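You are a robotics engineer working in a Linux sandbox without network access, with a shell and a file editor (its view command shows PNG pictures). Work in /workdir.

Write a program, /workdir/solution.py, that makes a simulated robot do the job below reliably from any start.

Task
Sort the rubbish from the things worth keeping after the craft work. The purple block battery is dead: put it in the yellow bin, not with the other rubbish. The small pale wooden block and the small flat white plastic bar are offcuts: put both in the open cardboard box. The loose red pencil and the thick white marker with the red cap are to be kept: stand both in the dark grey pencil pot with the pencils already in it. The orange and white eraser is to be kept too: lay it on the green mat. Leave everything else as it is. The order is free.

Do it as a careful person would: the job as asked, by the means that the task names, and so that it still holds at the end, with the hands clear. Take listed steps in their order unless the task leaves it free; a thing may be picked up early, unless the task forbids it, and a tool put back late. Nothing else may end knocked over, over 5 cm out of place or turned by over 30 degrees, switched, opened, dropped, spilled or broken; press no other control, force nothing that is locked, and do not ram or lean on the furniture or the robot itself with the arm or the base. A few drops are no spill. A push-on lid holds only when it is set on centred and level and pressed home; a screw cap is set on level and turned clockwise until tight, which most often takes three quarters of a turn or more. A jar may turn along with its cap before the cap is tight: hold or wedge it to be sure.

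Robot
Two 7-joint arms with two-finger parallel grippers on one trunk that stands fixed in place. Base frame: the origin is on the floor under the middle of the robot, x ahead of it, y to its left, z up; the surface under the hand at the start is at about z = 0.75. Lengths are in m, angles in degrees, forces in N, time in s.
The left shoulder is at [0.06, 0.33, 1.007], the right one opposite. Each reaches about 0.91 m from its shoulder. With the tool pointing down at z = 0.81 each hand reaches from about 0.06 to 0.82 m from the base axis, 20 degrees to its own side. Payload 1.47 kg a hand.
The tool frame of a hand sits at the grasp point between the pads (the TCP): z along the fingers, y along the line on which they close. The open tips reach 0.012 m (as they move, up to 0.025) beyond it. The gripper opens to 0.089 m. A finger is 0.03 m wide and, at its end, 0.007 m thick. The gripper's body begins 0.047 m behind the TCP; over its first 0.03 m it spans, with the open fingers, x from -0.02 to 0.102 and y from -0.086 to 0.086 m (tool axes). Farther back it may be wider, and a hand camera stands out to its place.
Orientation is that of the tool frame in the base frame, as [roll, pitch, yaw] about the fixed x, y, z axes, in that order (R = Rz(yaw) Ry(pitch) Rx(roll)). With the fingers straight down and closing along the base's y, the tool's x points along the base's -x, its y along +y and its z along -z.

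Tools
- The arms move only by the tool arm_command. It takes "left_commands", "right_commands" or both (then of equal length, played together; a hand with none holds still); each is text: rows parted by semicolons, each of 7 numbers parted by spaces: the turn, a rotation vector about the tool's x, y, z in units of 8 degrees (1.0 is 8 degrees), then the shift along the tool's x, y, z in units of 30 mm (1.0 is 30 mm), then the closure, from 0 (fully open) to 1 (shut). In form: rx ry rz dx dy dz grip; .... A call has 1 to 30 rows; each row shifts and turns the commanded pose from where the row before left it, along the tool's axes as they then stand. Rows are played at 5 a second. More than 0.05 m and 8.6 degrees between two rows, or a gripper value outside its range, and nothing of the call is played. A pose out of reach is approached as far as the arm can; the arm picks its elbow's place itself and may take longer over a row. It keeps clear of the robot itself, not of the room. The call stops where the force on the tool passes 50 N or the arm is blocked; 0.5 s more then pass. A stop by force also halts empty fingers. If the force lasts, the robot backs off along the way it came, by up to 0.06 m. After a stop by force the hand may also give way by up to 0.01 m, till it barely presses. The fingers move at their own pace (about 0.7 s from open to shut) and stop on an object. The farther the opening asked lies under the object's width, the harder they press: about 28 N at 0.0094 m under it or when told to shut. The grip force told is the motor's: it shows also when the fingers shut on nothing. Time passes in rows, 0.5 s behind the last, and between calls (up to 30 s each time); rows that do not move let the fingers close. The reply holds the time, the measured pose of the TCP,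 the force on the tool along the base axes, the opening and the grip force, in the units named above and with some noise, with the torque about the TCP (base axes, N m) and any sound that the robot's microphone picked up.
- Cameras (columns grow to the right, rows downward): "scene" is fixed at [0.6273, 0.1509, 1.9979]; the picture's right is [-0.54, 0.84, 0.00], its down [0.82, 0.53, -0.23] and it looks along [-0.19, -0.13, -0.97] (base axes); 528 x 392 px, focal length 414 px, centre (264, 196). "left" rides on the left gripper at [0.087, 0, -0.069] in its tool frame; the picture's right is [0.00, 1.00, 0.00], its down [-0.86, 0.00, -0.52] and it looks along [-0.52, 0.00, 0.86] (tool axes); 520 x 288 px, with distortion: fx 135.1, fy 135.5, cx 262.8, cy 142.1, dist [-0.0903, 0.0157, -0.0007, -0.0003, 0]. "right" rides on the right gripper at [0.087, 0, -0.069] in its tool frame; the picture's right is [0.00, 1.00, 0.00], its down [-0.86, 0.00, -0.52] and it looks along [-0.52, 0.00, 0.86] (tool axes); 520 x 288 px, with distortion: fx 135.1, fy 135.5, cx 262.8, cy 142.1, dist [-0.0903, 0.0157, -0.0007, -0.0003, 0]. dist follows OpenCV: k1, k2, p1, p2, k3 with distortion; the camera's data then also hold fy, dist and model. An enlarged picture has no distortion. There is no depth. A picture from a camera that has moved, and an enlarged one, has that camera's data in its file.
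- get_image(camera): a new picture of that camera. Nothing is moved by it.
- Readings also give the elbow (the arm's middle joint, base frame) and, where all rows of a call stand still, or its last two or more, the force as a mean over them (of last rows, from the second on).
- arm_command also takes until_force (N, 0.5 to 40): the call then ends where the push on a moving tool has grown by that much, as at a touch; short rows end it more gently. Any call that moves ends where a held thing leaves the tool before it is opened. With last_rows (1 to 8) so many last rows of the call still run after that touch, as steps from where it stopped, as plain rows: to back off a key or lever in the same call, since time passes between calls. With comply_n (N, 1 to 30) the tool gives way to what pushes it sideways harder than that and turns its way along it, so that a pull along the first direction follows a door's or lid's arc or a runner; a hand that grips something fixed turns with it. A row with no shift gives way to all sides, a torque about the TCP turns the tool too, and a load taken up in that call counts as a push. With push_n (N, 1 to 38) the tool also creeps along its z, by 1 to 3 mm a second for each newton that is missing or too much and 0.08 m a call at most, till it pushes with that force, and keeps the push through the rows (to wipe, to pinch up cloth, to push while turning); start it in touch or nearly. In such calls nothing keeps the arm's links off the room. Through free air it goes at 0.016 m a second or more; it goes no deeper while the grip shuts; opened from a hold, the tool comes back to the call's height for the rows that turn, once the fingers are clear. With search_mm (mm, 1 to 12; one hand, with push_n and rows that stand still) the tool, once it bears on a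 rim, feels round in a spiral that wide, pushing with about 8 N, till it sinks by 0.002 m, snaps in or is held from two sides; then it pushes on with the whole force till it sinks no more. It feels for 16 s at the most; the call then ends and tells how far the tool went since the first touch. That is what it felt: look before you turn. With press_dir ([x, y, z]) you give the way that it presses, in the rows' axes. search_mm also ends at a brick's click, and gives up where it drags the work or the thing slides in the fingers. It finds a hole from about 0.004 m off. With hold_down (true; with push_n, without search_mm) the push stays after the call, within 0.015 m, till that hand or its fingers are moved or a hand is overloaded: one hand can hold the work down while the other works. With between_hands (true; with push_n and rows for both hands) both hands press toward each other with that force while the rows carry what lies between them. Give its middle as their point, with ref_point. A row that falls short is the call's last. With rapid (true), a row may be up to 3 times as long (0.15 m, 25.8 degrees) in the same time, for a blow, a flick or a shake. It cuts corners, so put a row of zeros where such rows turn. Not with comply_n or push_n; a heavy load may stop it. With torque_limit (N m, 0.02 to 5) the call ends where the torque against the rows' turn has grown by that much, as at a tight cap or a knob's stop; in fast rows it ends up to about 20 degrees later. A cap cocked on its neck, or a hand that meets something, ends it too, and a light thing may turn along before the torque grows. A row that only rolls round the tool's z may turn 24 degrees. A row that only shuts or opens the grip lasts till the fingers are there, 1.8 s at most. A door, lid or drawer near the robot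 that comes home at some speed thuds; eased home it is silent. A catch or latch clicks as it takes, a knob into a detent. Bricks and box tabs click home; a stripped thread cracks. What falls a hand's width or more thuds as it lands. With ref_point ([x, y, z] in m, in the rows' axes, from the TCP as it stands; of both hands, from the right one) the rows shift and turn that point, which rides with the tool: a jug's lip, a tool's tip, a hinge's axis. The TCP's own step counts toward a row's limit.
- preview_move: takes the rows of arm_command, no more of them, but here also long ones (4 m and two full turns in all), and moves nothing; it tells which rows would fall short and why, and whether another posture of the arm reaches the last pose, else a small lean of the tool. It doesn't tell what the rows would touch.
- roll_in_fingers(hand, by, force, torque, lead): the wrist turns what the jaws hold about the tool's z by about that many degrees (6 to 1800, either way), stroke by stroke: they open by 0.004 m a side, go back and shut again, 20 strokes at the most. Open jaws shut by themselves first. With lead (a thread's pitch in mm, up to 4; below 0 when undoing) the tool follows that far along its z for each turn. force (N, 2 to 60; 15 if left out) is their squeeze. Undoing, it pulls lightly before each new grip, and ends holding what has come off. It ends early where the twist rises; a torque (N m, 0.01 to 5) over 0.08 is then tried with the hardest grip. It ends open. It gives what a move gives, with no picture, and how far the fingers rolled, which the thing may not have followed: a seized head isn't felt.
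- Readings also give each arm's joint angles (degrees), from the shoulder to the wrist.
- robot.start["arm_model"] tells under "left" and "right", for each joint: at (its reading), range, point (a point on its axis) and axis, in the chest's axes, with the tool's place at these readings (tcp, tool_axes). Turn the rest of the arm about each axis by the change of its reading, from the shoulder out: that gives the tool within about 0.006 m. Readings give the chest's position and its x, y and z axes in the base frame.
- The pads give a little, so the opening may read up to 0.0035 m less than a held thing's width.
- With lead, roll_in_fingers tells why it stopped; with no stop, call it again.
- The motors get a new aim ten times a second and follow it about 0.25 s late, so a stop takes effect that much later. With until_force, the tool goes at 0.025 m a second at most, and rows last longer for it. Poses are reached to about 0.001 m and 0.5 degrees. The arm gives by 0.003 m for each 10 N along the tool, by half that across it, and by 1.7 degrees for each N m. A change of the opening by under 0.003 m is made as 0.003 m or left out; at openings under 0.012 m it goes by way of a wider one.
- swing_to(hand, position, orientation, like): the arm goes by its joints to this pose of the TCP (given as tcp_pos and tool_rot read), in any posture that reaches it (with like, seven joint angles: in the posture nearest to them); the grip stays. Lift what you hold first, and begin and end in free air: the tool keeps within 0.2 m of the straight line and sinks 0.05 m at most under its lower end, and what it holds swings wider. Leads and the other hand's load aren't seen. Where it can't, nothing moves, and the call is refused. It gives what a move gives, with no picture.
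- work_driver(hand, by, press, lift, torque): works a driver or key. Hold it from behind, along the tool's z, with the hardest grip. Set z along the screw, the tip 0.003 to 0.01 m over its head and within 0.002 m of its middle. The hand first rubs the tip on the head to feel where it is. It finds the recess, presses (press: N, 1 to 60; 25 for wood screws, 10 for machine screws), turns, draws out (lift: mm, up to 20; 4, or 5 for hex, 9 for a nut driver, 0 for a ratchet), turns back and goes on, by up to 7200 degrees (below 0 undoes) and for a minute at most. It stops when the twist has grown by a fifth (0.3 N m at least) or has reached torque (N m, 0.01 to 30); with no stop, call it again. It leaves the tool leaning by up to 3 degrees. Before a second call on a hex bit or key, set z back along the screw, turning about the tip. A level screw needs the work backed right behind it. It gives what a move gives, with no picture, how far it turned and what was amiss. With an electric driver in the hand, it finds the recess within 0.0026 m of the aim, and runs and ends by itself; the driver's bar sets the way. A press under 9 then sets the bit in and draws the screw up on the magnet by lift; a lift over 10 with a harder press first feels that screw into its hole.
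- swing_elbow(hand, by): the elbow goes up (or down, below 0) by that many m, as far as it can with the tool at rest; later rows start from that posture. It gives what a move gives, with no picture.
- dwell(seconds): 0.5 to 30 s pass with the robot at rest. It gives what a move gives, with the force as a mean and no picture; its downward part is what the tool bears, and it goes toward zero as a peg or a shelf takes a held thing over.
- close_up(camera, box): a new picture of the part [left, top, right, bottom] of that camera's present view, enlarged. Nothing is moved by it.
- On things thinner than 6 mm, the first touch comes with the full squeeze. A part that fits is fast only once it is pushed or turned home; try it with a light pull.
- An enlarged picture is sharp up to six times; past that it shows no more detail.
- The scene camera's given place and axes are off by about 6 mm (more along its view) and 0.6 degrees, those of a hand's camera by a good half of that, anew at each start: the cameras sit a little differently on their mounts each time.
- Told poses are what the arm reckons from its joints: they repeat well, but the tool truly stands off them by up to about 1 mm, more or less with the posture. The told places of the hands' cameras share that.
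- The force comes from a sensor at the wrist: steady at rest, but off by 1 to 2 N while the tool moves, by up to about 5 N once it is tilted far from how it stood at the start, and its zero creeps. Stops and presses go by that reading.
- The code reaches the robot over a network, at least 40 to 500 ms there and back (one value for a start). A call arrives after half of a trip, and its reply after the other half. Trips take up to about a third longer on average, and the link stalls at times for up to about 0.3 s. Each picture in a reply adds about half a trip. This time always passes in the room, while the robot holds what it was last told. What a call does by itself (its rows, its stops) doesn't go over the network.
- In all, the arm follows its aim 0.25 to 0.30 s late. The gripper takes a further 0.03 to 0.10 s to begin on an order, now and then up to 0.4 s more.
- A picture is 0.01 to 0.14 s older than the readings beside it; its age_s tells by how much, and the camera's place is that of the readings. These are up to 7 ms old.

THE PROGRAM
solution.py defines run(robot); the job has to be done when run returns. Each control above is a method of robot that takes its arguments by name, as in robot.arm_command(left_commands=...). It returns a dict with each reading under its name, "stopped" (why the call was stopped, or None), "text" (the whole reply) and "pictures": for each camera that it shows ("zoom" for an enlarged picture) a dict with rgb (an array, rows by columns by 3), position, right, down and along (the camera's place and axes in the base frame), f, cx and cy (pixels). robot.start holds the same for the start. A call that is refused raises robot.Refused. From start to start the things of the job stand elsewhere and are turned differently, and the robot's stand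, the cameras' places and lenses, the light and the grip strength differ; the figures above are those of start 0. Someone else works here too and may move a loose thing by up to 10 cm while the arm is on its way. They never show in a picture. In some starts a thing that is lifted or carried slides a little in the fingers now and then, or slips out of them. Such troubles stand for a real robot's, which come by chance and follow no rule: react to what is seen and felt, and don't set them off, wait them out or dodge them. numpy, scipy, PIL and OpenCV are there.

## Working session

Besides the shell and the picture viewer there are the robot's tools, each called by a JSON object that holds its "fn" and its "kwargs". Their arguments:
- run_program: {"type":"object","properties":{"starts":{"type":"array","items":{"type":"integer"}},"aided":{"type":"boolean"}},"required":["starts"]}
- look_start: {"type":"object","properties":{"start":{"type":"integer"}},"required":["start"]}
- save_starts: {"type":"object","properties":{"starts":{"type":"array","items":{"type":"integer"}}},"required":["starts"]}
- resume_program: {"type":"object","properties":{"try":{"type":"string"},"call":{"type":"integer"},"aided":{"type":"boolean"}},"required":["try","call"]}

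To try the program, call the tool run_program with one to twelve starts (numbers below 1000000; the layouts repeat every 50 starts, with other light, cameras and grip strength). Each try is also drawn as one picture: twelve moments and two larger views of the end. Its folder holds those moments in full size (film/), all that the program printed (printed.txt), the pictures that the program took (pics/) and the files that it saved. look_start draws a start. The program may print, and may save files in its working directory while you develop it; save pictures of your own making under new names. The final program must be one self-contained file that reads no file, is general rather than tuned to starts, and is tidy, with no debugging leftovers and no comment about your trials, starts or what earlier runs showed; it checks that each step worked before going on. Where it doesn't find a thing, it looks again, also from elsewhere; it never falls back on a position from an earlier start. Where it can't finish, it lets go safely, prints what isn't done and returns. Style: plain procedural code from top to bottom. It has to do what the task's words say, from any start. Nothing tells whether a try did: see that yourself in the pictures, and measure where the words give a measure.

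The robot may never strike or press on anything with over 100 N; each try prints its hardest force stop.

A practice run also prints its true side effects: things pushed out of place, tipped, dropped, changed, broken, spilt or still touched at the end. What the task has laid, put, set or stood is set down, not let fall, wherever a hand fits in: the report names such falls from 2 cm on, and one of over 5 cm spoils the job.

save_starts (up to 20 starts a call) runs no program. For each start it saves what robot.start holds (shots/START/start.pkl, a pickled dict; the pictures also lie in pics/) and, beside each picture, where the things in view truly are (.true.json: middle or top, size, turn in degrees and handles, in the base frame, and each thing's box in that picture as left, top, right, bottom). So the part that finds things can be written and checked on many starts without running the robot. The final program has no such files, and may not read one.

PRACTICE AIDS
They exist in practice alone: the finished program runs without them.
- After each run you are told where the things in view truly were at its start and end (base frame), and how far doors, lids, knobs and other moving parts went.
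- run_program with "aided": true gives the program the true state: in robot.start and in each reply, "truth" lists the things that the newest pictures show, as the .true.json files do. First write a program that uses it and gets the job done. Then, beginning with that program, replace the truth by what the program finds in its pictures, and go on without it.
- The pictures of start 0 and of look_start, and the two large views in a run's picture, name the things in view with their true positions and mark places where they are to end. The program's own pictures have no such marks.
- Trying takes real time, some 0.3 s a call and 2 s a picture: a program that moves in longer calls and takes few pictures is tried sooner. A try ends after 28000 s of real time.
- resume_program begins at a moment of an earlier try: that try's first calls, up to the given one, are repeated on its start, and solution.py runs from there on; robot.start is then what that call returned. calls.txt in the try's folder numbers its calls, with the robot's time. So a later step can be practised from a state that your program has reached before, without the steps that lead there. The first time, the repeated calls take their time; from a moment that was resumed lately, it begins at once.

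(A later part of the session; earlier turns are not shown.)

```bash
cd /workdir; cp solution.py bak/solution_dev_035.py; python fin.py solution.py; sed -n 1,560p solution.py
```

```text
unused in top_view {'values'}
1692 lines, longest 125
"""Sort the craft table: battery to the bin, offcuts to the box, pens to the pot, eraser to the mat.

A pose is [x, y, z, yaw, tilt, roll] in m and degrees: the tool points down, is turned by yaw, and
is leant by tilt about the line on which its fingers close and by roll across it. A place is [x, y, yaw].
"""
from itertools import product

import cv2
import numpy as np
from scipy.optimize import least_squares, minimize
from scipy.spatial.transform import Rotation

TABLE = 0.75
FLOOR = TABLE + 0.003
HIGH = TABLE + 0.25
SIDE = {'left': 1, 'right': -1}
HOME = {'battery': 'bin', 'bar': 'box', 'block': 'box', 'eraser': 'mat', 'marker': 'pot', 'pencil': 'pot'}
HOVER = {'bin': 0.98, 'box': 0.99, 'pot': 1.05, 'mat': 0.95, 'table': 0.98}
PEN_HOLD = {'marker': 0.058, 'pencil': 0.048}
PEN_TILTS = (55, 45)
WORK_AREA = (0.2, 0.72, -0.42, 0.38)
# For each container, the part of the table's plane where the scene camera shows it, and the area of its middle.
STANDING_AREAS = {'box': ((0.08, 0.72, 0, 0.92), (0.25, 0.57, 0.15, 0.7)), 'bin': ((0.08, 0.72, -0.88, 0), None),
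                  'pot': ((0.23, 0.84, -0.22, 0.42), (0.35, 0.72, -0.1, 0.3))}
FULL_WIDTH = 0.089
POT_INSIDE, POT_HEIGHT = 0.0325, 0.095
CONTAINERS = {'bin': ((0.145, 0.23), (0.15, 0.235), 0.125), 'box': ((0.21, 0.25), (0.18, 0.22), 0.14)}

arms = {}
cameras = {}
things = {}
room = {}


def turn(vector):
    return cv2.Rodrigues(np.asarray(vector, float))[0]


def turn_between(a, b):
    return cv2.Rodrigues(a.T @ b)[0].ravel()


def heading(yaw):
    return np.array([np.cos(np.radians(yaw)), np.sin(np.radians(yaw)), 0])


def nearest_turn(yaw, near, period=360):
    return near + (yaw - near + period / 2) % period - period / 2


def frame(pose):
    yaw, tilt, roll = np.radians(pose[3:])
    return turn([0, 0, yaw]) @ turn([0, np.pi + tilt, 0]) @ turn([roll, 0, 0])


def tool_axes(reply, hand):
    return Rotation.from_euler('xyz', reply[hand + '_tool_rot'], degrees=True).as_matrix()


def placed(points, place):
    """Points of a thing's own frame (z from the table) in the base frame."""
    return np.asarray(points) @ turn([0, 0, np.radians(place[2])]).T + [place[0], place[1], TABLE]


def raised(pose, by):
    return pose + [0, 0, by, 0, 0, 0]


def around(place, reach):
    return place[0] - reach, place[0] + reach, place[1] - reach, place[1] + reach


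def within(points, area):
    return (points[..., 0] > area[0]) & (points[..., 0] < area[1]) & (points[..., 1] > area[2]) & (points[..., 1] < area[3])


def apart(a, b):
    return np.hypot(a[..., 0] - b[..., 0], a[..., 1] - b[..., 1])


# ---------------------------------------------------------------- pictures

def grid(x0, x1, y0, y1, step, z):
    x, y = np.meshgrid(np.arange(x0, x1, step), np.arange(y0, y1, step), indexing='ij')
    return np.dstack([x, y, np.full_like(x, z)])


def blur(image, sigma):
    return cv2.GaussianBlur(image, (0, 0), sigma)


def ramp(values, low, high):
    return np.clip((values - low) / (high - low), 0, 1).astype(np.float32)


def mounted(picture, fix):
    """The picture with its camera's place and axes put right by a shift and a turn."""
    axes = np.column_stack([picture['right'], picture['down'], picture['along']])
    return dict(picture, eye=picture['position'] + axes @ fix[:3], axes=axes @ turn(fix[3:]))


def project(picture, points):
    rays = (points - picture['eye']) @ picture['axes']
    return rays[..., :2] / np.maximum(rays[..., 2:], 1e-3) * picture['f'] + [picture['cx'], picture['cy']]


def on_level(picture, pixels, z):
    flat = (pixels - [picture['cx'], picture['cy']]) / picture['f']
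    rays = np.concatenate([flat, np.ones_like(flat[..., :1])], -1) @ picture['axes'].T
    return picture['eye'] + rays * (z - picture['eye'][2]) / rays[..., 2:]


def inside(picture, pixels):
    return ((pixels > 1) & (pixels < np.array(picture['rgb'].shape[1::-1]) - 2)).all(-1)


def sample(image, pixels):
    pixels = pixels.astype(np.float32)
    parts = np.array_split(pixels, len(pixels) // 30000 + 1)
    return np.concatenate([cv2.remap(image, part, None, cv2.INTER_LINEAR, borderMode=cv2.BORDER_REPLICATE)
                           for part in parts])


def flatten(pictures, points):
    """The colours at a grid of points, each from the first picture that shows it, and where one does."""
    rgb, seen = np.zeros(points.shape, np.float32), np.zeros(points.shape[:2], bool)
    for rows in (np.s_[first:first + 64] for first in range(0, len(points), 64)):
        for picture in pictures:
            pixels = project(picture, points[rows])
            new = inside(picture, pixels) & ~seen[rows]
            rgb[rows][new] = sample(picture['rgb'], pixels)[new]
            seen[rows] |= new
    return rgb, seen


def pixels_now(robot, camera, points):
    """Where the camera's own, unenlarged picture shows the points at present."""
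    lens = robot.start['pictures'][camera]
    axes, eye = np.column_stack([lens['right'], lens['down'], lens['along']]), lens['position']
    if camera in arms:
        spin = arms[camera]['axes'] @ tool_axes(robot.start, camera).T
        axes, eye = spin @ axes, arms[camera]['pose'][:3] + spin @ (eye - robot.start[camera + '_tcp_pos'])
    rays = (points - eye) @ axes
    rays = np.clip(rays[:, :2] / np.maximum(rays[:, 2:], 1e-3), -1.8, 1.8)
    squared = (rays ** 2).sum(1, keepdims=True)
    k1, k2 = lens.get('dist', [0, 0])[:2]
    pixels = rays * (1 + k1 * squared + k2 * squared ** 2) * lens['f'] + [lens['cx'], lens['cy']]
    return np.clip(pixels, 0, lens['rgb'].shape[1::-1])


def enlarged(robot, camera, low, high):
    picture = robot.close_up(camera=camera, box=[int(value) for value in (*low, *high)])['pictures']['zoom']
    return mounted(dict(picture, camera=camera), cameras[camera]['fix'])


def shoot(robot, camera, points):
    """A list with one enlarged picture of the points, empty if the camera doesn't face them."""
    pixels = pixels_now(robot, camera, points)
    low, high = pixels.min(0), pixels.max(0)
    return [enlarged(robot, camera, low, high)] if (high - low).min() > 12 else []


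def scene_tiles(robot, area):
    """Enlarged pictures of the scene camera that cover the area, and its whole view."""
    lens = robot.start['pictures']['scene']
    size = np.array(lens['rgb'].shape[1::-1])
    tile = size * min(1, lens['f'] / 950)
    pixels = pixels_now(robot, 'scene', grid(*area, 0.02, TABLE).reshape(-1, 3))
    low, high = pixels.min(0), pixels.max(0)
    counts = np.ceil((high - low) / tile).astype(int)
    low = np.minimum(low, size - tile)
    starts = [np.linspace(low[k], max(low[k], high[k] - tile[k]), counts[k]) for k in (0, 1)]
    corners = [np.array([left, top]) for left in starts[0] for top in starts[1]]
    return [enlarged(robot, 'scene', corner, corner + tile) for corner in corners
            if ((pixels > corner) & (pixels < corner + tile)).all(1).any()] + [enlarged(robot, 'scene', (0, 0), size)]


def chroma(rgb):
    """Lightness, redness and blueness on a log scale."""
    log = np.log(rgb.astype(np.float32) + 8)
    return log.mean(-1), log[..., 0] - log[..., 1], log[..., 2] - log[..., 1]


def wood_colour(pictures):
    _, red, blue = chroma(np.vstack([picture['rgb'].reshape(-1, 3)[::7] for picture in pictures]))
    wood = (red > 0.03) & (red < 0.45) & (blue < -0.08) & (blue > -0.6)
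    return np.median(red[wood]), np.median(blue[wood])


def grain(pictures, points):
    """The fine pattern of the table's wood at a grid of points, and where there is wood."""
    rgb, seen = flatten(pictures, points)
    log = np.log(blur(rgb, 1.0) + 8)
    warm = (log[..., 0] - log[..., 2] > 0.15) & (log[..., 0] > log[..., 1]) & seen
    even = np.abs(log - np.log(cv2.medianBlur(rgb.astype(np.uint8), 31) + 8.0)).max(2) < 0.25
    wood = cv2.erode((warm & even).astype(np.uint8), np.ones((5, 5))).astype(np.float32)
    grey = log.mean(2)
    return ((grey - blur(grey * wood, 4) / (blur(wood, 4) + 1e-6)) * wood).astype(np.float32), wood


def grain_matches(reference, picture, points, reach, half=24):
    """Pairs of points: where the picture, and where the reference, shows the same patch of wood."""
    pattern, wood = grain([picture], points)
    pairs, margin = [], reach + half
    for i in range(margin, points.shape[0] - margin, 20):
        for j in range(margin, points.shape[1] - margin, 20):
            window = np.s_[i - half:i + half + 1, j - half:j + half + 1]
            if wood[window].mean() < 0.85:
                continue
            match = cv2.matchTemplate(reference[i - margin:i + margin + 1, j - margin:j + margin + 1],
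                                      pattern[window], cv2.TM_CCOEFF_NORMED)
            a, b = np.unravel_index(match.argmax(), match.shape)
            if match[a, b] > 0.45 and min(a, b) > 0 and max(a, b) < 2 * reach:
                fine = [(v[0] - v[2]) / (2 * (v[0] + v[2] - 2 * v[1]) - 1e-9)
                        for v in (match[a - 1:a + 2, b], match[a, b - 1:b + 2])]
                pairs.append([points[i, j], points[i, j] + 0.001 * np.array([a - reach + fine[0], b - reach + fine[1], 0])])
    return np.array(pairs).reshape(-1, 2, 3)


def fit_mounts(tiles, views):
    """Find how the cameras sit on their mounts: all must show the table's grain at the same places.

    Each view also has a small fix of its own, for what the arm's true pose is off its reading.
    True if the views of both hands then agree with the scene camera.
    """
    points, names = grid(0.18, 0.70, -0.36, 0.36, 0.001, TABLE), ['scene', 'left', 'right']
    spread = np.repeat([[0.008, 0.01]] + [[0.004, 0.006]] * 2 + [[0.0004, 0.0008]] * len(views), 3, 1).ravel()

    def fixed(k, fixes):
        rows = fixes.reshape(-1, 6)
        return mounted(views[k], rows[names.index(views[k]['camera'])] + rows[3 + k])

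    def misfit(fixes):
        misses = np.concatenate([on_level(fixed(k, fixes), own, TABLE) - on_level(mounted(tiles[0], fixes[:6]), other, TABLE)
                                 for k, (own, other) in enumerate(links)])[:, :2].ravel() / tolerance
        return np.r_[np.sign(misses) * np.sqrt(np.log1p(misses ** 2)), fixes / spread]

    fixes = np.zeros(len(spread))
    for reach, tolerance in ((34, 0.003), (4, 0.0006)):
        reference, links = grain([mounted(tile, fixes[:6]) for tile in tiles], points)[0], []
        for k in range(len(views)):
            pairs = grain_matches(reference, fixed(k, fixes), points, reach)
            links.append((project(fixed(k, fixes), pairs[:, 0]), project(mounted(tiles[0], fixes[:6]), pairs[:, 1])))
        fixes = least_squares(misfit, fixes, x_scale=spread).x
    for name, fix in zip(names, fixes.reshape(-1, 6)):
        cameras[name] = dict(fix=fix, wood=wood_colour([picture for picture in tiles + views if picture['camera'] == name]))
    return all(sum(len(own) for view, (own, _) in zip(views, links) if view['camera'] == hand) > 100 for hand in SIDE)


# ---------------------------------------------------------------- finding things in pictures

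def top_view(pictures, area, step=0.001):
    """The pictures laid flat on the table's plane, with a map for each kind of colour."""
    eye, wood = pictures[0]['eye'], cameras[pictures[0]['camera']]['wood']
    rgb, seen = flatten(pictures, grid(*area, step, TABLE))
    beyond = seen & (np.arange(*area[:2], step) < room['edge'])[:, None]

    def filtered(image, how, size):
        return cv2.morphologyEx(image, how, np.ones((round(size / step / 2) * 2 + 1,) * 2))

    light, red, blue = chroma(blur(rgb, 0.6))
    red, blue = red - wood[0], blue - wood[1]
    glare = 0.15 * ramp(rgb[..., 0], 245, 253)
    green = ramp(red, -0.45, -0.8) * ramp(blue, 0.5, 0.35)
    yellow = ramp(blue, -0.25, -0.45) * ramp(np.abs(red), 0.25, 0.15)
    plastic = filtered(yellow, cv2.MORPH_OPEN, 0.014)
    brown = ramp(np.abs(red), 0.22, 0.13) * ramp(np.abs(blue), 0.22, 0.12)
    grey = ramp(blue, 0.08, 0.18) * ramp(red, 0.03, -0.06) * ramp(red, -0.5, -0.35)
    fine = light - blur(light, 0.004 / step)
    every = round(0.004 / step)
    ground = (seen & (green + brown + plastic > 0.5))[::every, ::every].astype(np.float32)
    level = (light + 0.3 * green)[::every, ::every]
    filled = np.where(ground > 0, level, (blur(level * ground, 6) + 1e-3 * np.median(level)) / (blur(ground, 6) + 1e-3))
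    shade = cv2.medianBlur(np.clip(filled * 40, 0, 255).astype(np.uint8), 19).astype(np.float32) / 40
    broad = filtered(np.where(brown > 0.3, blur(light, 0.001 / step), 9), cv2.MORPH_OPEN, 0.028)
    narrow, light = light - broad, light - cv2.resize(blur(shade, 1.5), light.shape[::-1])
    purple = ramp(red, -0.05, 0.08) * ramp(blue - 0.2 * red - 0.1 * ramp(light, -0.25, 0), 0.15, 0.28)
    slate, stud = grey * ramp(light, 0.05, -0.15), blur(light, 0.0013 / step) - blur(light, 0.005 / step)
    maps = dict(green=green, yellow=yellow, plastic=plastic, lacquer=yellow - plastic, brown=brown,
                white=grey * ramp(light + glare, 0.22, 0.44),
                slate=np.maximum(slate, 0.7 * ramp(stud, 0, -0.1) * (1 - np.maximum(green, purple))),
                stray_slate=slate * ~beyond,
                cool=ramp(blue, 0.17, 0.26) * (1 - green) * ~beyond,
                metal=grey * (0.4 * ramp(light, -0.15, 0.3) + 0.6 * ramp(stud, -0.02, 0.16)),
                pale=brown * np.maximum(ramp(light, 0.12, 0.32), ramp(narrow, 0.15, 0.3) * ramp(light, -0.35, -0.15)),
                dark=ramp(light, -0.35, -0.7),
                red=filtered(ramp(red + 0.55 * blue, 0.08, 0.24) * ramp(blue, -0.02, 0.08) * ramp(light, -1.0, -0.7),
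                             cv2.MORPH_CLOSE, 0.005),
                orange=filtered(ramp(red + glare, -0.15, -0.08) * ramp(blue, 0.23, 0.15)
                                * ramp(light + red + glare - np.minimum(blue, 0), 0.12, 0.28)
                                * ramp(red - 0.25 * np.minimum(blue, 0), 0.75, 0.6), cv2.MORPH_CLOSE, 0.006),
                purple=purple, purplish=filtered(ramp(blur(purple, 0.001 / step), 0.1, 0.4), cv2.MORPH_DILATE, 0.05),
                bare=np.maximum(brown * ramp(light, 0.33, 0.25) * ramp(light, -0.7, -0.5), green),
                ground=np.maximum.reduce([brown, green, plastic, beyond]),
                peak=ramp(filtered(light, cv2.MORPH_TOPHAT, 0.008), 0.04, 0.14),
                ridge=ramp(fine, -0.03, 0.09), groove=ramp(fine, 0.03, -0.07))
    for values in maps.values():
        values *= seen
    return dict(maps, rgb=rgb, seen=seen, area=area, step=step, eye=eye,
                axes=np.array([[0.0, 1, 0], [1, 0, 0], [0, 0, -1]]),
                f=(eye[2] - TABLE) / step, cx=(eye[1] - area[2]) / step, cy=(eye[0] - area[0]) / step)


def patch(x0, x1, y0, y1, z, count=24):
    """Points spread evenly over a level rectangle."""
    along, across = (np.arange(count) + 0.5) / count, (np.arange(count) * 0.618034 % 1 * (count - 1) + 0.5) / count
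    a, b = (along, across) if x1 - x0 >= y1 - y0 else (across, along)
    return np.column_stack([x0 + a * (x1 - x0), y0 + b * (y1 - y0), np.full(count, z)])
< truncated lines 311-326 >
...2 + slack, (x0 + x1) / 2
    halves = [patch(a, b, -inner, inner, z) for a, b in ((x0 + slack, middle), (middle, x1 - slack))]
    round_it = [patch(x0, x1, y, y + rim, z) for y in (outer, -outer - rim)]
    round_it += [patch(x, x + rim, -inner, inner, z) for x in np.array([x0 - slack - rim, x1 + slack])[list(ends)]]
    return ([(colour, points, 1) for points in halves]
            + [(colour, np.array([points, points * [1, 1, 0]]), -0.8) for points in round_it])


# For each thing, the ways it may lie: its size so, and terms (colour, points, weight; below 0 for "not this colour").
LOOKS = {
    'bar': [((0.06, width, height), face('white', -0.03, 0.03, width, height))
            for width, height in ((0.016, 0.005), (0.005, 0.016))],
    'block': [((0.06, width, height), face('pale', -0.03, 0.03, width, height)
               + [('lacquer', patch(-0.03, 0.03, y, y + 0.008, 0.004), -0.7) for y in (-0.02, 0.012)])
              for width, height in ((0.018, 0.009), (0.009, 0.018))],
    'eraser': [((0.062, width, height), face('white', 0.0085, 0.031, width, height)
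                + face('orange', -0.0295, 0.0085, width + 0.001, height, ends=(0,)))
               for width, height in ((0.022, 0.012), (0.012, 0.022))],
    'marker': [((0.135, 0.018, 0.018), face('red', 0.021, 0.068, 0.018, 0.01, ends=(1,), rim=0.006)
                + face('white', -0.06, 0.018, 0.017, 0.01))],
    'pencil': [((0.138, 0.008, 0.007), face('red', -0.069, 0.0525, 0.008, 0.004)
                + [('ground', patch(-0.07, 0.07, y, y + 0.004, 0), 0.8) for y in (-0.014, 0.01)]
                + [('peak', patch(0.056, 0.061, -0.001, 0.001, 0.004, 6), 0.5),
                   ('groove', patch(0.065, 0.068, -0.0004, 0.0004, 0.004, 4), 0.25)])],
    'battery': [((0.026, 0.018, 0.049),
                 [('slate', np.vstack([patch(-0.012, 0.012, y - 0.0015, y + 0.0015, 0.046, 12) for y in (0.0062, -0.0062)]
                                      + [patch(x - 0.001, x + 0.001, -0.005, 0.005, 0.046, 5)
                                         for x in (-0.0115, 0, 0.0115)]), 1)]
                 + [('metal', ring(0.0018, 0.048, 6) + [x, 0, 0], 1) for x in (0.0064, -0.0064)]
                 + [('slate', patch(x - 0.0008, x + 0.0008, -0.007, 0.007, 0.046, 8), 0.5) for x in (-0.0115, 0, 0.0115)]
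                 + [('stray_slate', patch(x, x + 0.005, -0.008, 0.008, 0.046, 12), -0.6) for x in (-0.022, 0.017)]
                 + [('lacquer', patch(-0.02, 0.02, y, y + 0.007, 0.046), -0.9) for y in (-0.019, 0.012)]
                 + [('ground', ring(0.032, 0.046, 16), 0.6), ('purplish', ring(0, 0.046, 1), 0.35)])]
    + [((0.049, width, height), face('cool', -0.023, 0.023, width, height)
        + [('purple', patch(-0.015, 0.015, -0.008, 0.008, height), 0.85)])
       for width, height in ((0.026, 0.018), (0.018, 0.026))],
    'pot': [((0.072, 0.072, 0.095), [('dark', np.vstack([ring(radius, 0.095, 16) for radius in (0.012, 0.022, 0.028)]), 1),
                                     ('ridge', ring(0.035, 0.095), 0.9), ('groove', ring(0.031, 0.095), 0.9),
                                     ('ground', ring(0.075, 0, 24), 0.9)])],
}
# Where a pen's red begins (+1) or ends (-1), along it from its middle.
RED_EDGES = {'marker': ((-0.06, -1), (0.0205, 1), (0.068, -1)), 'pencil': ((-0.069, 1),)}
LEAST_RATING = {'bar': 0.6, 'block': 0.5, 'eraser': 0.4, 'marker': 0.2, 'pencil': 0.28, 'battery': 0.35,
                'pot': 0.13, 'box': 0.22, 'bin': 0.35}


def rate(view, terms, places, floor=0.0):
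    """How well the view fits the terms at each place, from 0 to 1. Places that sink to the floor are given up."""
    total = np.ones(len(places), np.float32)
    spots = ((places[:, 0] - view['eye'][0]) * 1j + places[:, 1] - view['eye'][1]).astype(np.complex64)
    spins = np.exp(-1j * np.radians(places[:, 2])).astype(np.complex64)
    for colour, points, weight in terms:
        alive = np.flatnonzero(total > floor)
        if len(alive):
            x, y, z = points.reshape(-1, 3).T
            offsets, gain = (x * 1j + y).astype(np.complex64), (view['f'] / (view['eye'][2] - TABLE - z)).astype(np.float32)
            pixels = (spots[alive, None] + spins[alive, None] * offsets) * gain + np.complex64(view['cx'] + 1j * view['cy'])
            found = sample(view[colour], pixels.view(np.float32).reshape(len(alive), -1, 2))
            share = found.reshape(len(alive), -1, points.shape[-2]).mean(2).min(1)
            total[alive] *= 1 - weight * (1 - share) if weight > 0 else 1 + weight * share
    return total


def best_fits(view, size, terms, area):
    """The places within the area where the terms fit best, each with its rating."""
    step, turn_step = (0.004 if size[1] > 0.1 else 0.002), (3 if size[0] > 0.1 else 8)
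    colour, points, _ = terms[0]
    anchor = points.mean(0)
    spots = grid(*area, step, TABLE + anchor[2])
    spots = spots[sample(blur(view[colour], 0.002 / view['step']), project(view, spots)) > 0.2]
    yaws = np.arange(0, 1 if size[0] == size[1] else 360 if size[0] > 0.061 and size[1] < 0.1 else 180, turn_step)
    shifts = np.column_stack([anchor[0] * np.cos(np.radians(yaws)), anchor[0] * np.sin(np.radians(yaws)), -yaws])
    places = (spots[:, None] * [1, 1, 0] - shifts).reshape(-1, 3)
    if not len(places):
        return []
    ratings = np.concatenate([rate(view, terms, part, 0.015) for part in np.array_split(places, len(places) // 15000 + 1)])
    cube = np.stack(np.meshgrid(*[np.linspace(-1, 1, 5)] * 3), -1).reshape(-1, 3) * [step, step, turn_step]
    fits = []
    for _ in range(5):
        place = places[ratings.argmax()]
        ratings[(apart(places, place) < 0.012) & (np.abs(nearest_turn(places[:, 2] - place[2], 0)) < 20)] = 0
        for scale in (1, 1, 1, 0.7, 0.4):
            near = rate(view, terms, place + scale * cube)
            place = place + scale * np.average(cube, 0, (near / (near.max() + 1e-9)) ** 20 + 1e-9)
        fits.append((float(near.max()), place))
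    return fits


def fit_bin(view):
    """The bin's place, from the yellow outline that its eight corners make, and how well that fits."""
    blobs = cv2.findContours((view['plastic'] > 0.5).astype(np.uint8), cv2.RETR_EXTERNAL, cv2.CHAIN_APPROX_SIMPLE)[0]
    if not blobs:
        return []
    filled = cv2.fillConvexPoly(np.zeros_like(view['yellow']), cv2.convexHull(max(blobs, key=cv2.contourArea)), 1)
    soft = blur(np.maximum(view['yellow'], cv2.erode(filled, np.ones((round(0.012 / view['step']),) * 2))),
                0.0015 / view['step'])

    def misfit(place):
        hull = cv2.convexHull(project(view, placed(corners('bin'), place)).astype(np.float32))[:, 0]
        edges = np.roll(hull, -1, 0) - hull
        points = hull[:, None] + edges[:, None] * np.linspace(0.03, 0.97, 30)[:, None]
        outward = (edges[:, ::-1] * [1, -1] / np.linalg.norm(edges, axis=1)[:, None])[:, None] / view['step']
        fit = sum(sample(soft, points - depth * outward) - sample(soft, points + depth * outward)
                  for depth in (0.002, 0.006, 0.015))
        return -np.average(fit.mean(1), weights=np.linalg.norm(edges, axis=1)) / 3

    middle = on_level(view, np.argwhere(filled).mean(0)[::-1], TABLE + 0.08)
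    spots = grid(*around(middle, 0.031), 0.015, 0).reshape(-1, 3)
    starts = sorted((spot + [0, 0, yaw] for spot in spots for yaw in range(0, 180, 10)), key=misfit)[:4]
    fits = [minimize(misfit, start, method='Nelder-Mead',
                     options=dict(initial_simplex=start + np.diag([0, 0.01, 0.01, 6])[:, 1:], xatol=0.01, fatol=1e-4))
            for start in starts]
    return [(-fit.fun, fit.x) for fit in fits]


def fit_box(view, area, step=0.0015):
    """The box's place, and how well it fits: each side of the rim is a thin light line with a straight edge inside it."""
    middle = np.array([area[0] + area[1], area[2] + area[3]]) / 2
    reach = np.hypot(area[1] - area[0], area[3] - area[2]) / 2 + 0.12
    points = grid(-reach, reach, -reach, reach, step, 0.14)
    light = blur(chroma(view['rgb'])[0], 0.0008 / view['step'])

    def fit(yaw):
        spots = placed(points, [*middle, yaw])
        pixels = project(view, spots)
        turned = sample(light, pixels)
        rating = cv2.blur(sample(view['brown'], pixels), (130, 100)) * within(spots, area)
        for axis, half, length in ((0, 54, 125), (1, 68, 99)):
            window, strip, across = ((size, 1)[::1 - 2 * axis] for size in (length, 11, 7))
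            rise = cv2.blur(np.clip(np.roll(turned, -1, axis) - np.roll(turned, 1, axis), -0.25, 0.25), window)
            line = cv2.morphologyEx(cv2.blur(turned, strip), cv2.MORPH_TOPHAT, np.ones(across))
            line = ramp(cv2.blur(np.minimum(line, 0.15), window), -0.002, 0.1)
            for side in (-1, 1):
                edge = ramp(np.maximum(side * rise, -0.4 * side * rise), -0.005, 0.18)
                for sign, offset in ((edge, half), (line, half + 1)):
                    nearby = np.maximum.reduce([np.roll(sign, shift, axis) for shift in (-1, 0, 1)])
                    rating *= np.roll(0.8 * nearby + 0.2 * sign, -side * offset, axis) ** 0.3
        return float(rating.max()), np.r_[spots.reshape(-1, 3)[rating.argmax(), :2], yaw]

    yaw = max((fit(yaw) for yaw in range(0, 180, 3)), key=lambda found: found[0])[1][2]
    return [fit(yaw + more) for more in range(-2, 3)]


def fit_rim(views, place):
    """The pot's place, from its rim in several views."""
    for step in (0.001, 0.0003):
        places = grid(*around(place, 10 * step), step, 0).reshape(-1, 3)
        place = places[np.prod([rate(view, LOOKS['pot'][0][1], places) for view in views], axis=0).argmax()]
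    return place


def pen_axes(lines):
    """Lines are x and y at the pot's floor and at its rim. Returns their points at the rim and their directions."""
    feet, rims = np.insert(lines[:, :2], 2, FLOOR, 1), np.insert(lines[:, 2:], 2, TABLE + POT_HEIGHT, 1)
    return rims, (rims - feet) / np.linalg.norm(rims - feet, axis=1)[:, None]


def pen_contrast(pictures, lines, radius):
    """How clearly a pen of the radius and of one colour shows along each line, where no other pen was found."""
    rims, axes = pen_axes(lines)
    over_rim = np.linspace(-0.008 if radius < 0.005 else 0.005, 0.035, 10)
    points = (rims[:, None] + axes[:, None] * over_rim[:, None]).astype(np.float32)
    contrasts, colours = [], []
    for picture in pictures:
        side = np.cross(axes, rims - picture['eye'])
        middle = project(picture, points)
        outward = project(picture, points + radius * (side / np.linalg.norm(side, axis=1)[:, None])[:, None]) - middle
        bands = np.array([sample(picture['tones'], middle + share * outward)
                          for share in (0.5, -0.5, 1 + 0.0015 / radius, -1 - 0.0015 / radius)])
        free = 1.001 - bands[:2, ..., 3].max(0)
        own = (bands[:2, ..., :3].mean(0) * free[..., None]).sum(1) / free.sum(1)[:, None]
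        unlike = np.minimum(np.linalg.norm(bands[..., :3] - own[:, None], axis=3) + 0.08 * bands[..., 3], 0.5)
        contrasts.append(((unlike[2:].min(0) - unlike[:2].mean(0)) * free).mean(1))
        colours.append(own[:, 1:])
    return np.mean(contrasts, 0) + 0.5 * np.min(contrasts, 0) - 0.5 * np.linalg.norm(np.std(colours, 0), axis=1)


def pencil_point(pictures, rim, axis):
    """Where, near the line, the pictures show a dark point on a pale cone."""
    across = np.cross(axis, [1, 0, 0])
    offsets = grid(-0.005, 0.0051, -0.005, 0.0051, 0.0007, 0).reshape(-1, 3)[:, :2] @ [across, np.cross(axis, across)]
    points = rim + np.arange(0.025, 0.09, 0.001)[:, None, None] * axis + offsets
    rating = -25 * np.linalg.norm(offsets, axis=1)
    for picture in pictures:
        light = picture['tones'][..., 0]
        rating = rating + np.clip(sample(blur(light, 3) - light, project(picture, points)), -0.1, 0.25)
        cone, point = (sample(light, project(picture, points - back * axis)) for back in (0.007, 0))
        rating = rating + 0.3 * np.clip(cone - point, -0.5, 0.4)
    return points.reshape(-1, 3)[rating.argmax()] + 0.005 * axis


def find_pens(pictures, place):
    """The pens in the pot, the clearest first, each as foot, top and radius."""
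    weights = np.float32([0.7, 1, 1, 0])
    pictures = [dict(picture, tones=np.dstack([*chroma(blur(picture['rgb'], 0.7)), picture['rgb'][..., 0]]) * weights)
                for picture in pictures]
    cube = np.stack(np.meshgrid(*[[-1, 0, 1]] * 4), -1).reshape(-1, 4) * [0.002, 0.002, 0.001, 0.001]
    likely, pens = {}, []
    for radius in (0.0095, 0.0036):
        reach = POT_INSIDE - radius
        feet = np.vstack([ring(reach * share, 0, int(30 * share) + 1) for share in (1, 0.75, 0.45, 0)])[:, :2]
        rims = np.vstack([ring(reach * share, 0, int(72 * share) + 1) for share in np.arange(1, 0, -0.1)])[:, :2]
        lines = np.column_stack([np.repeat(feet, len(rims), 0), np.tile(rims, (len(feet), 1))]) + np.tile(place[:2], 2)
        contrast = np.concatenate([pen_contrast(pictures, part, radius) for part in np.array_split(lines, 8)])
        likely[radius] = lines[np.argsort(-contrast)[:4000]]
    for _ in range(12):
        fits = []
        for radius, lines in likely.items():
            line = lines[pen_contrast(pictures, lines, radius).argmax()]
            for scale in (1, 1, 0.5, 0.5, 0.25):
                near = pen_contrast(pictures, line + scale * cube, radius)
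                line = line + scale * cube[near.argmax()]
            fits.append((near.max() - (0.1 if radius > 0.005 else 0), radius, line))
        rating, radius, line = max(fits, key=lambda fit: fit[0])
        if rating < 0.09:
            break
        (rim,), (axis,) = pen_axes(line[None])
        foot = np.r_[line[:2], FLOOR]
        top = foot + 0.135 * axis if radius > 0.005 else pencil_point(pictures, rim, axis)
        leaning = axis[2] < 0.955
        if rating > (0.11 if leaning else 0.24 if radius < 0.005 else 0.17):
            pens.append((rim + (rim - top) * (rim[2] - FLOOR) / (top[2] - rim[2]), top, radius))
        for picture in pictures:
            ends = project(picture, np.array([rim - 0.035 * axis, top - radius * axis])).astype(int).tolist()
            width = 2 * radius * picture['f'] / ((rim + 0.02 * axis - picture['eye']) @ picture['axes'][:, 2])
            picture['tones'][cv2.line(np.zeros(picture['rgb'].shape[:2], np.uint8), *ends, 1, round(width)) > 0, 3] = 1
    return pens


def locate(view, name, area):
    """All fits of the thing within the area, the best first. Only a thing that was picked up may have tipped over."""
    if name in CONTAINERS:
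        found = [dict(rating=rating, place=place)
                 for rating, place in (fit_bin(view) if name == 'bin' else fit_box(view, area))]
    else:
        found = [dict(rating=rating, place=place, size=size)
                 for size, terms in LOOKS[name][:None if name in room['origins'] else 1]
```

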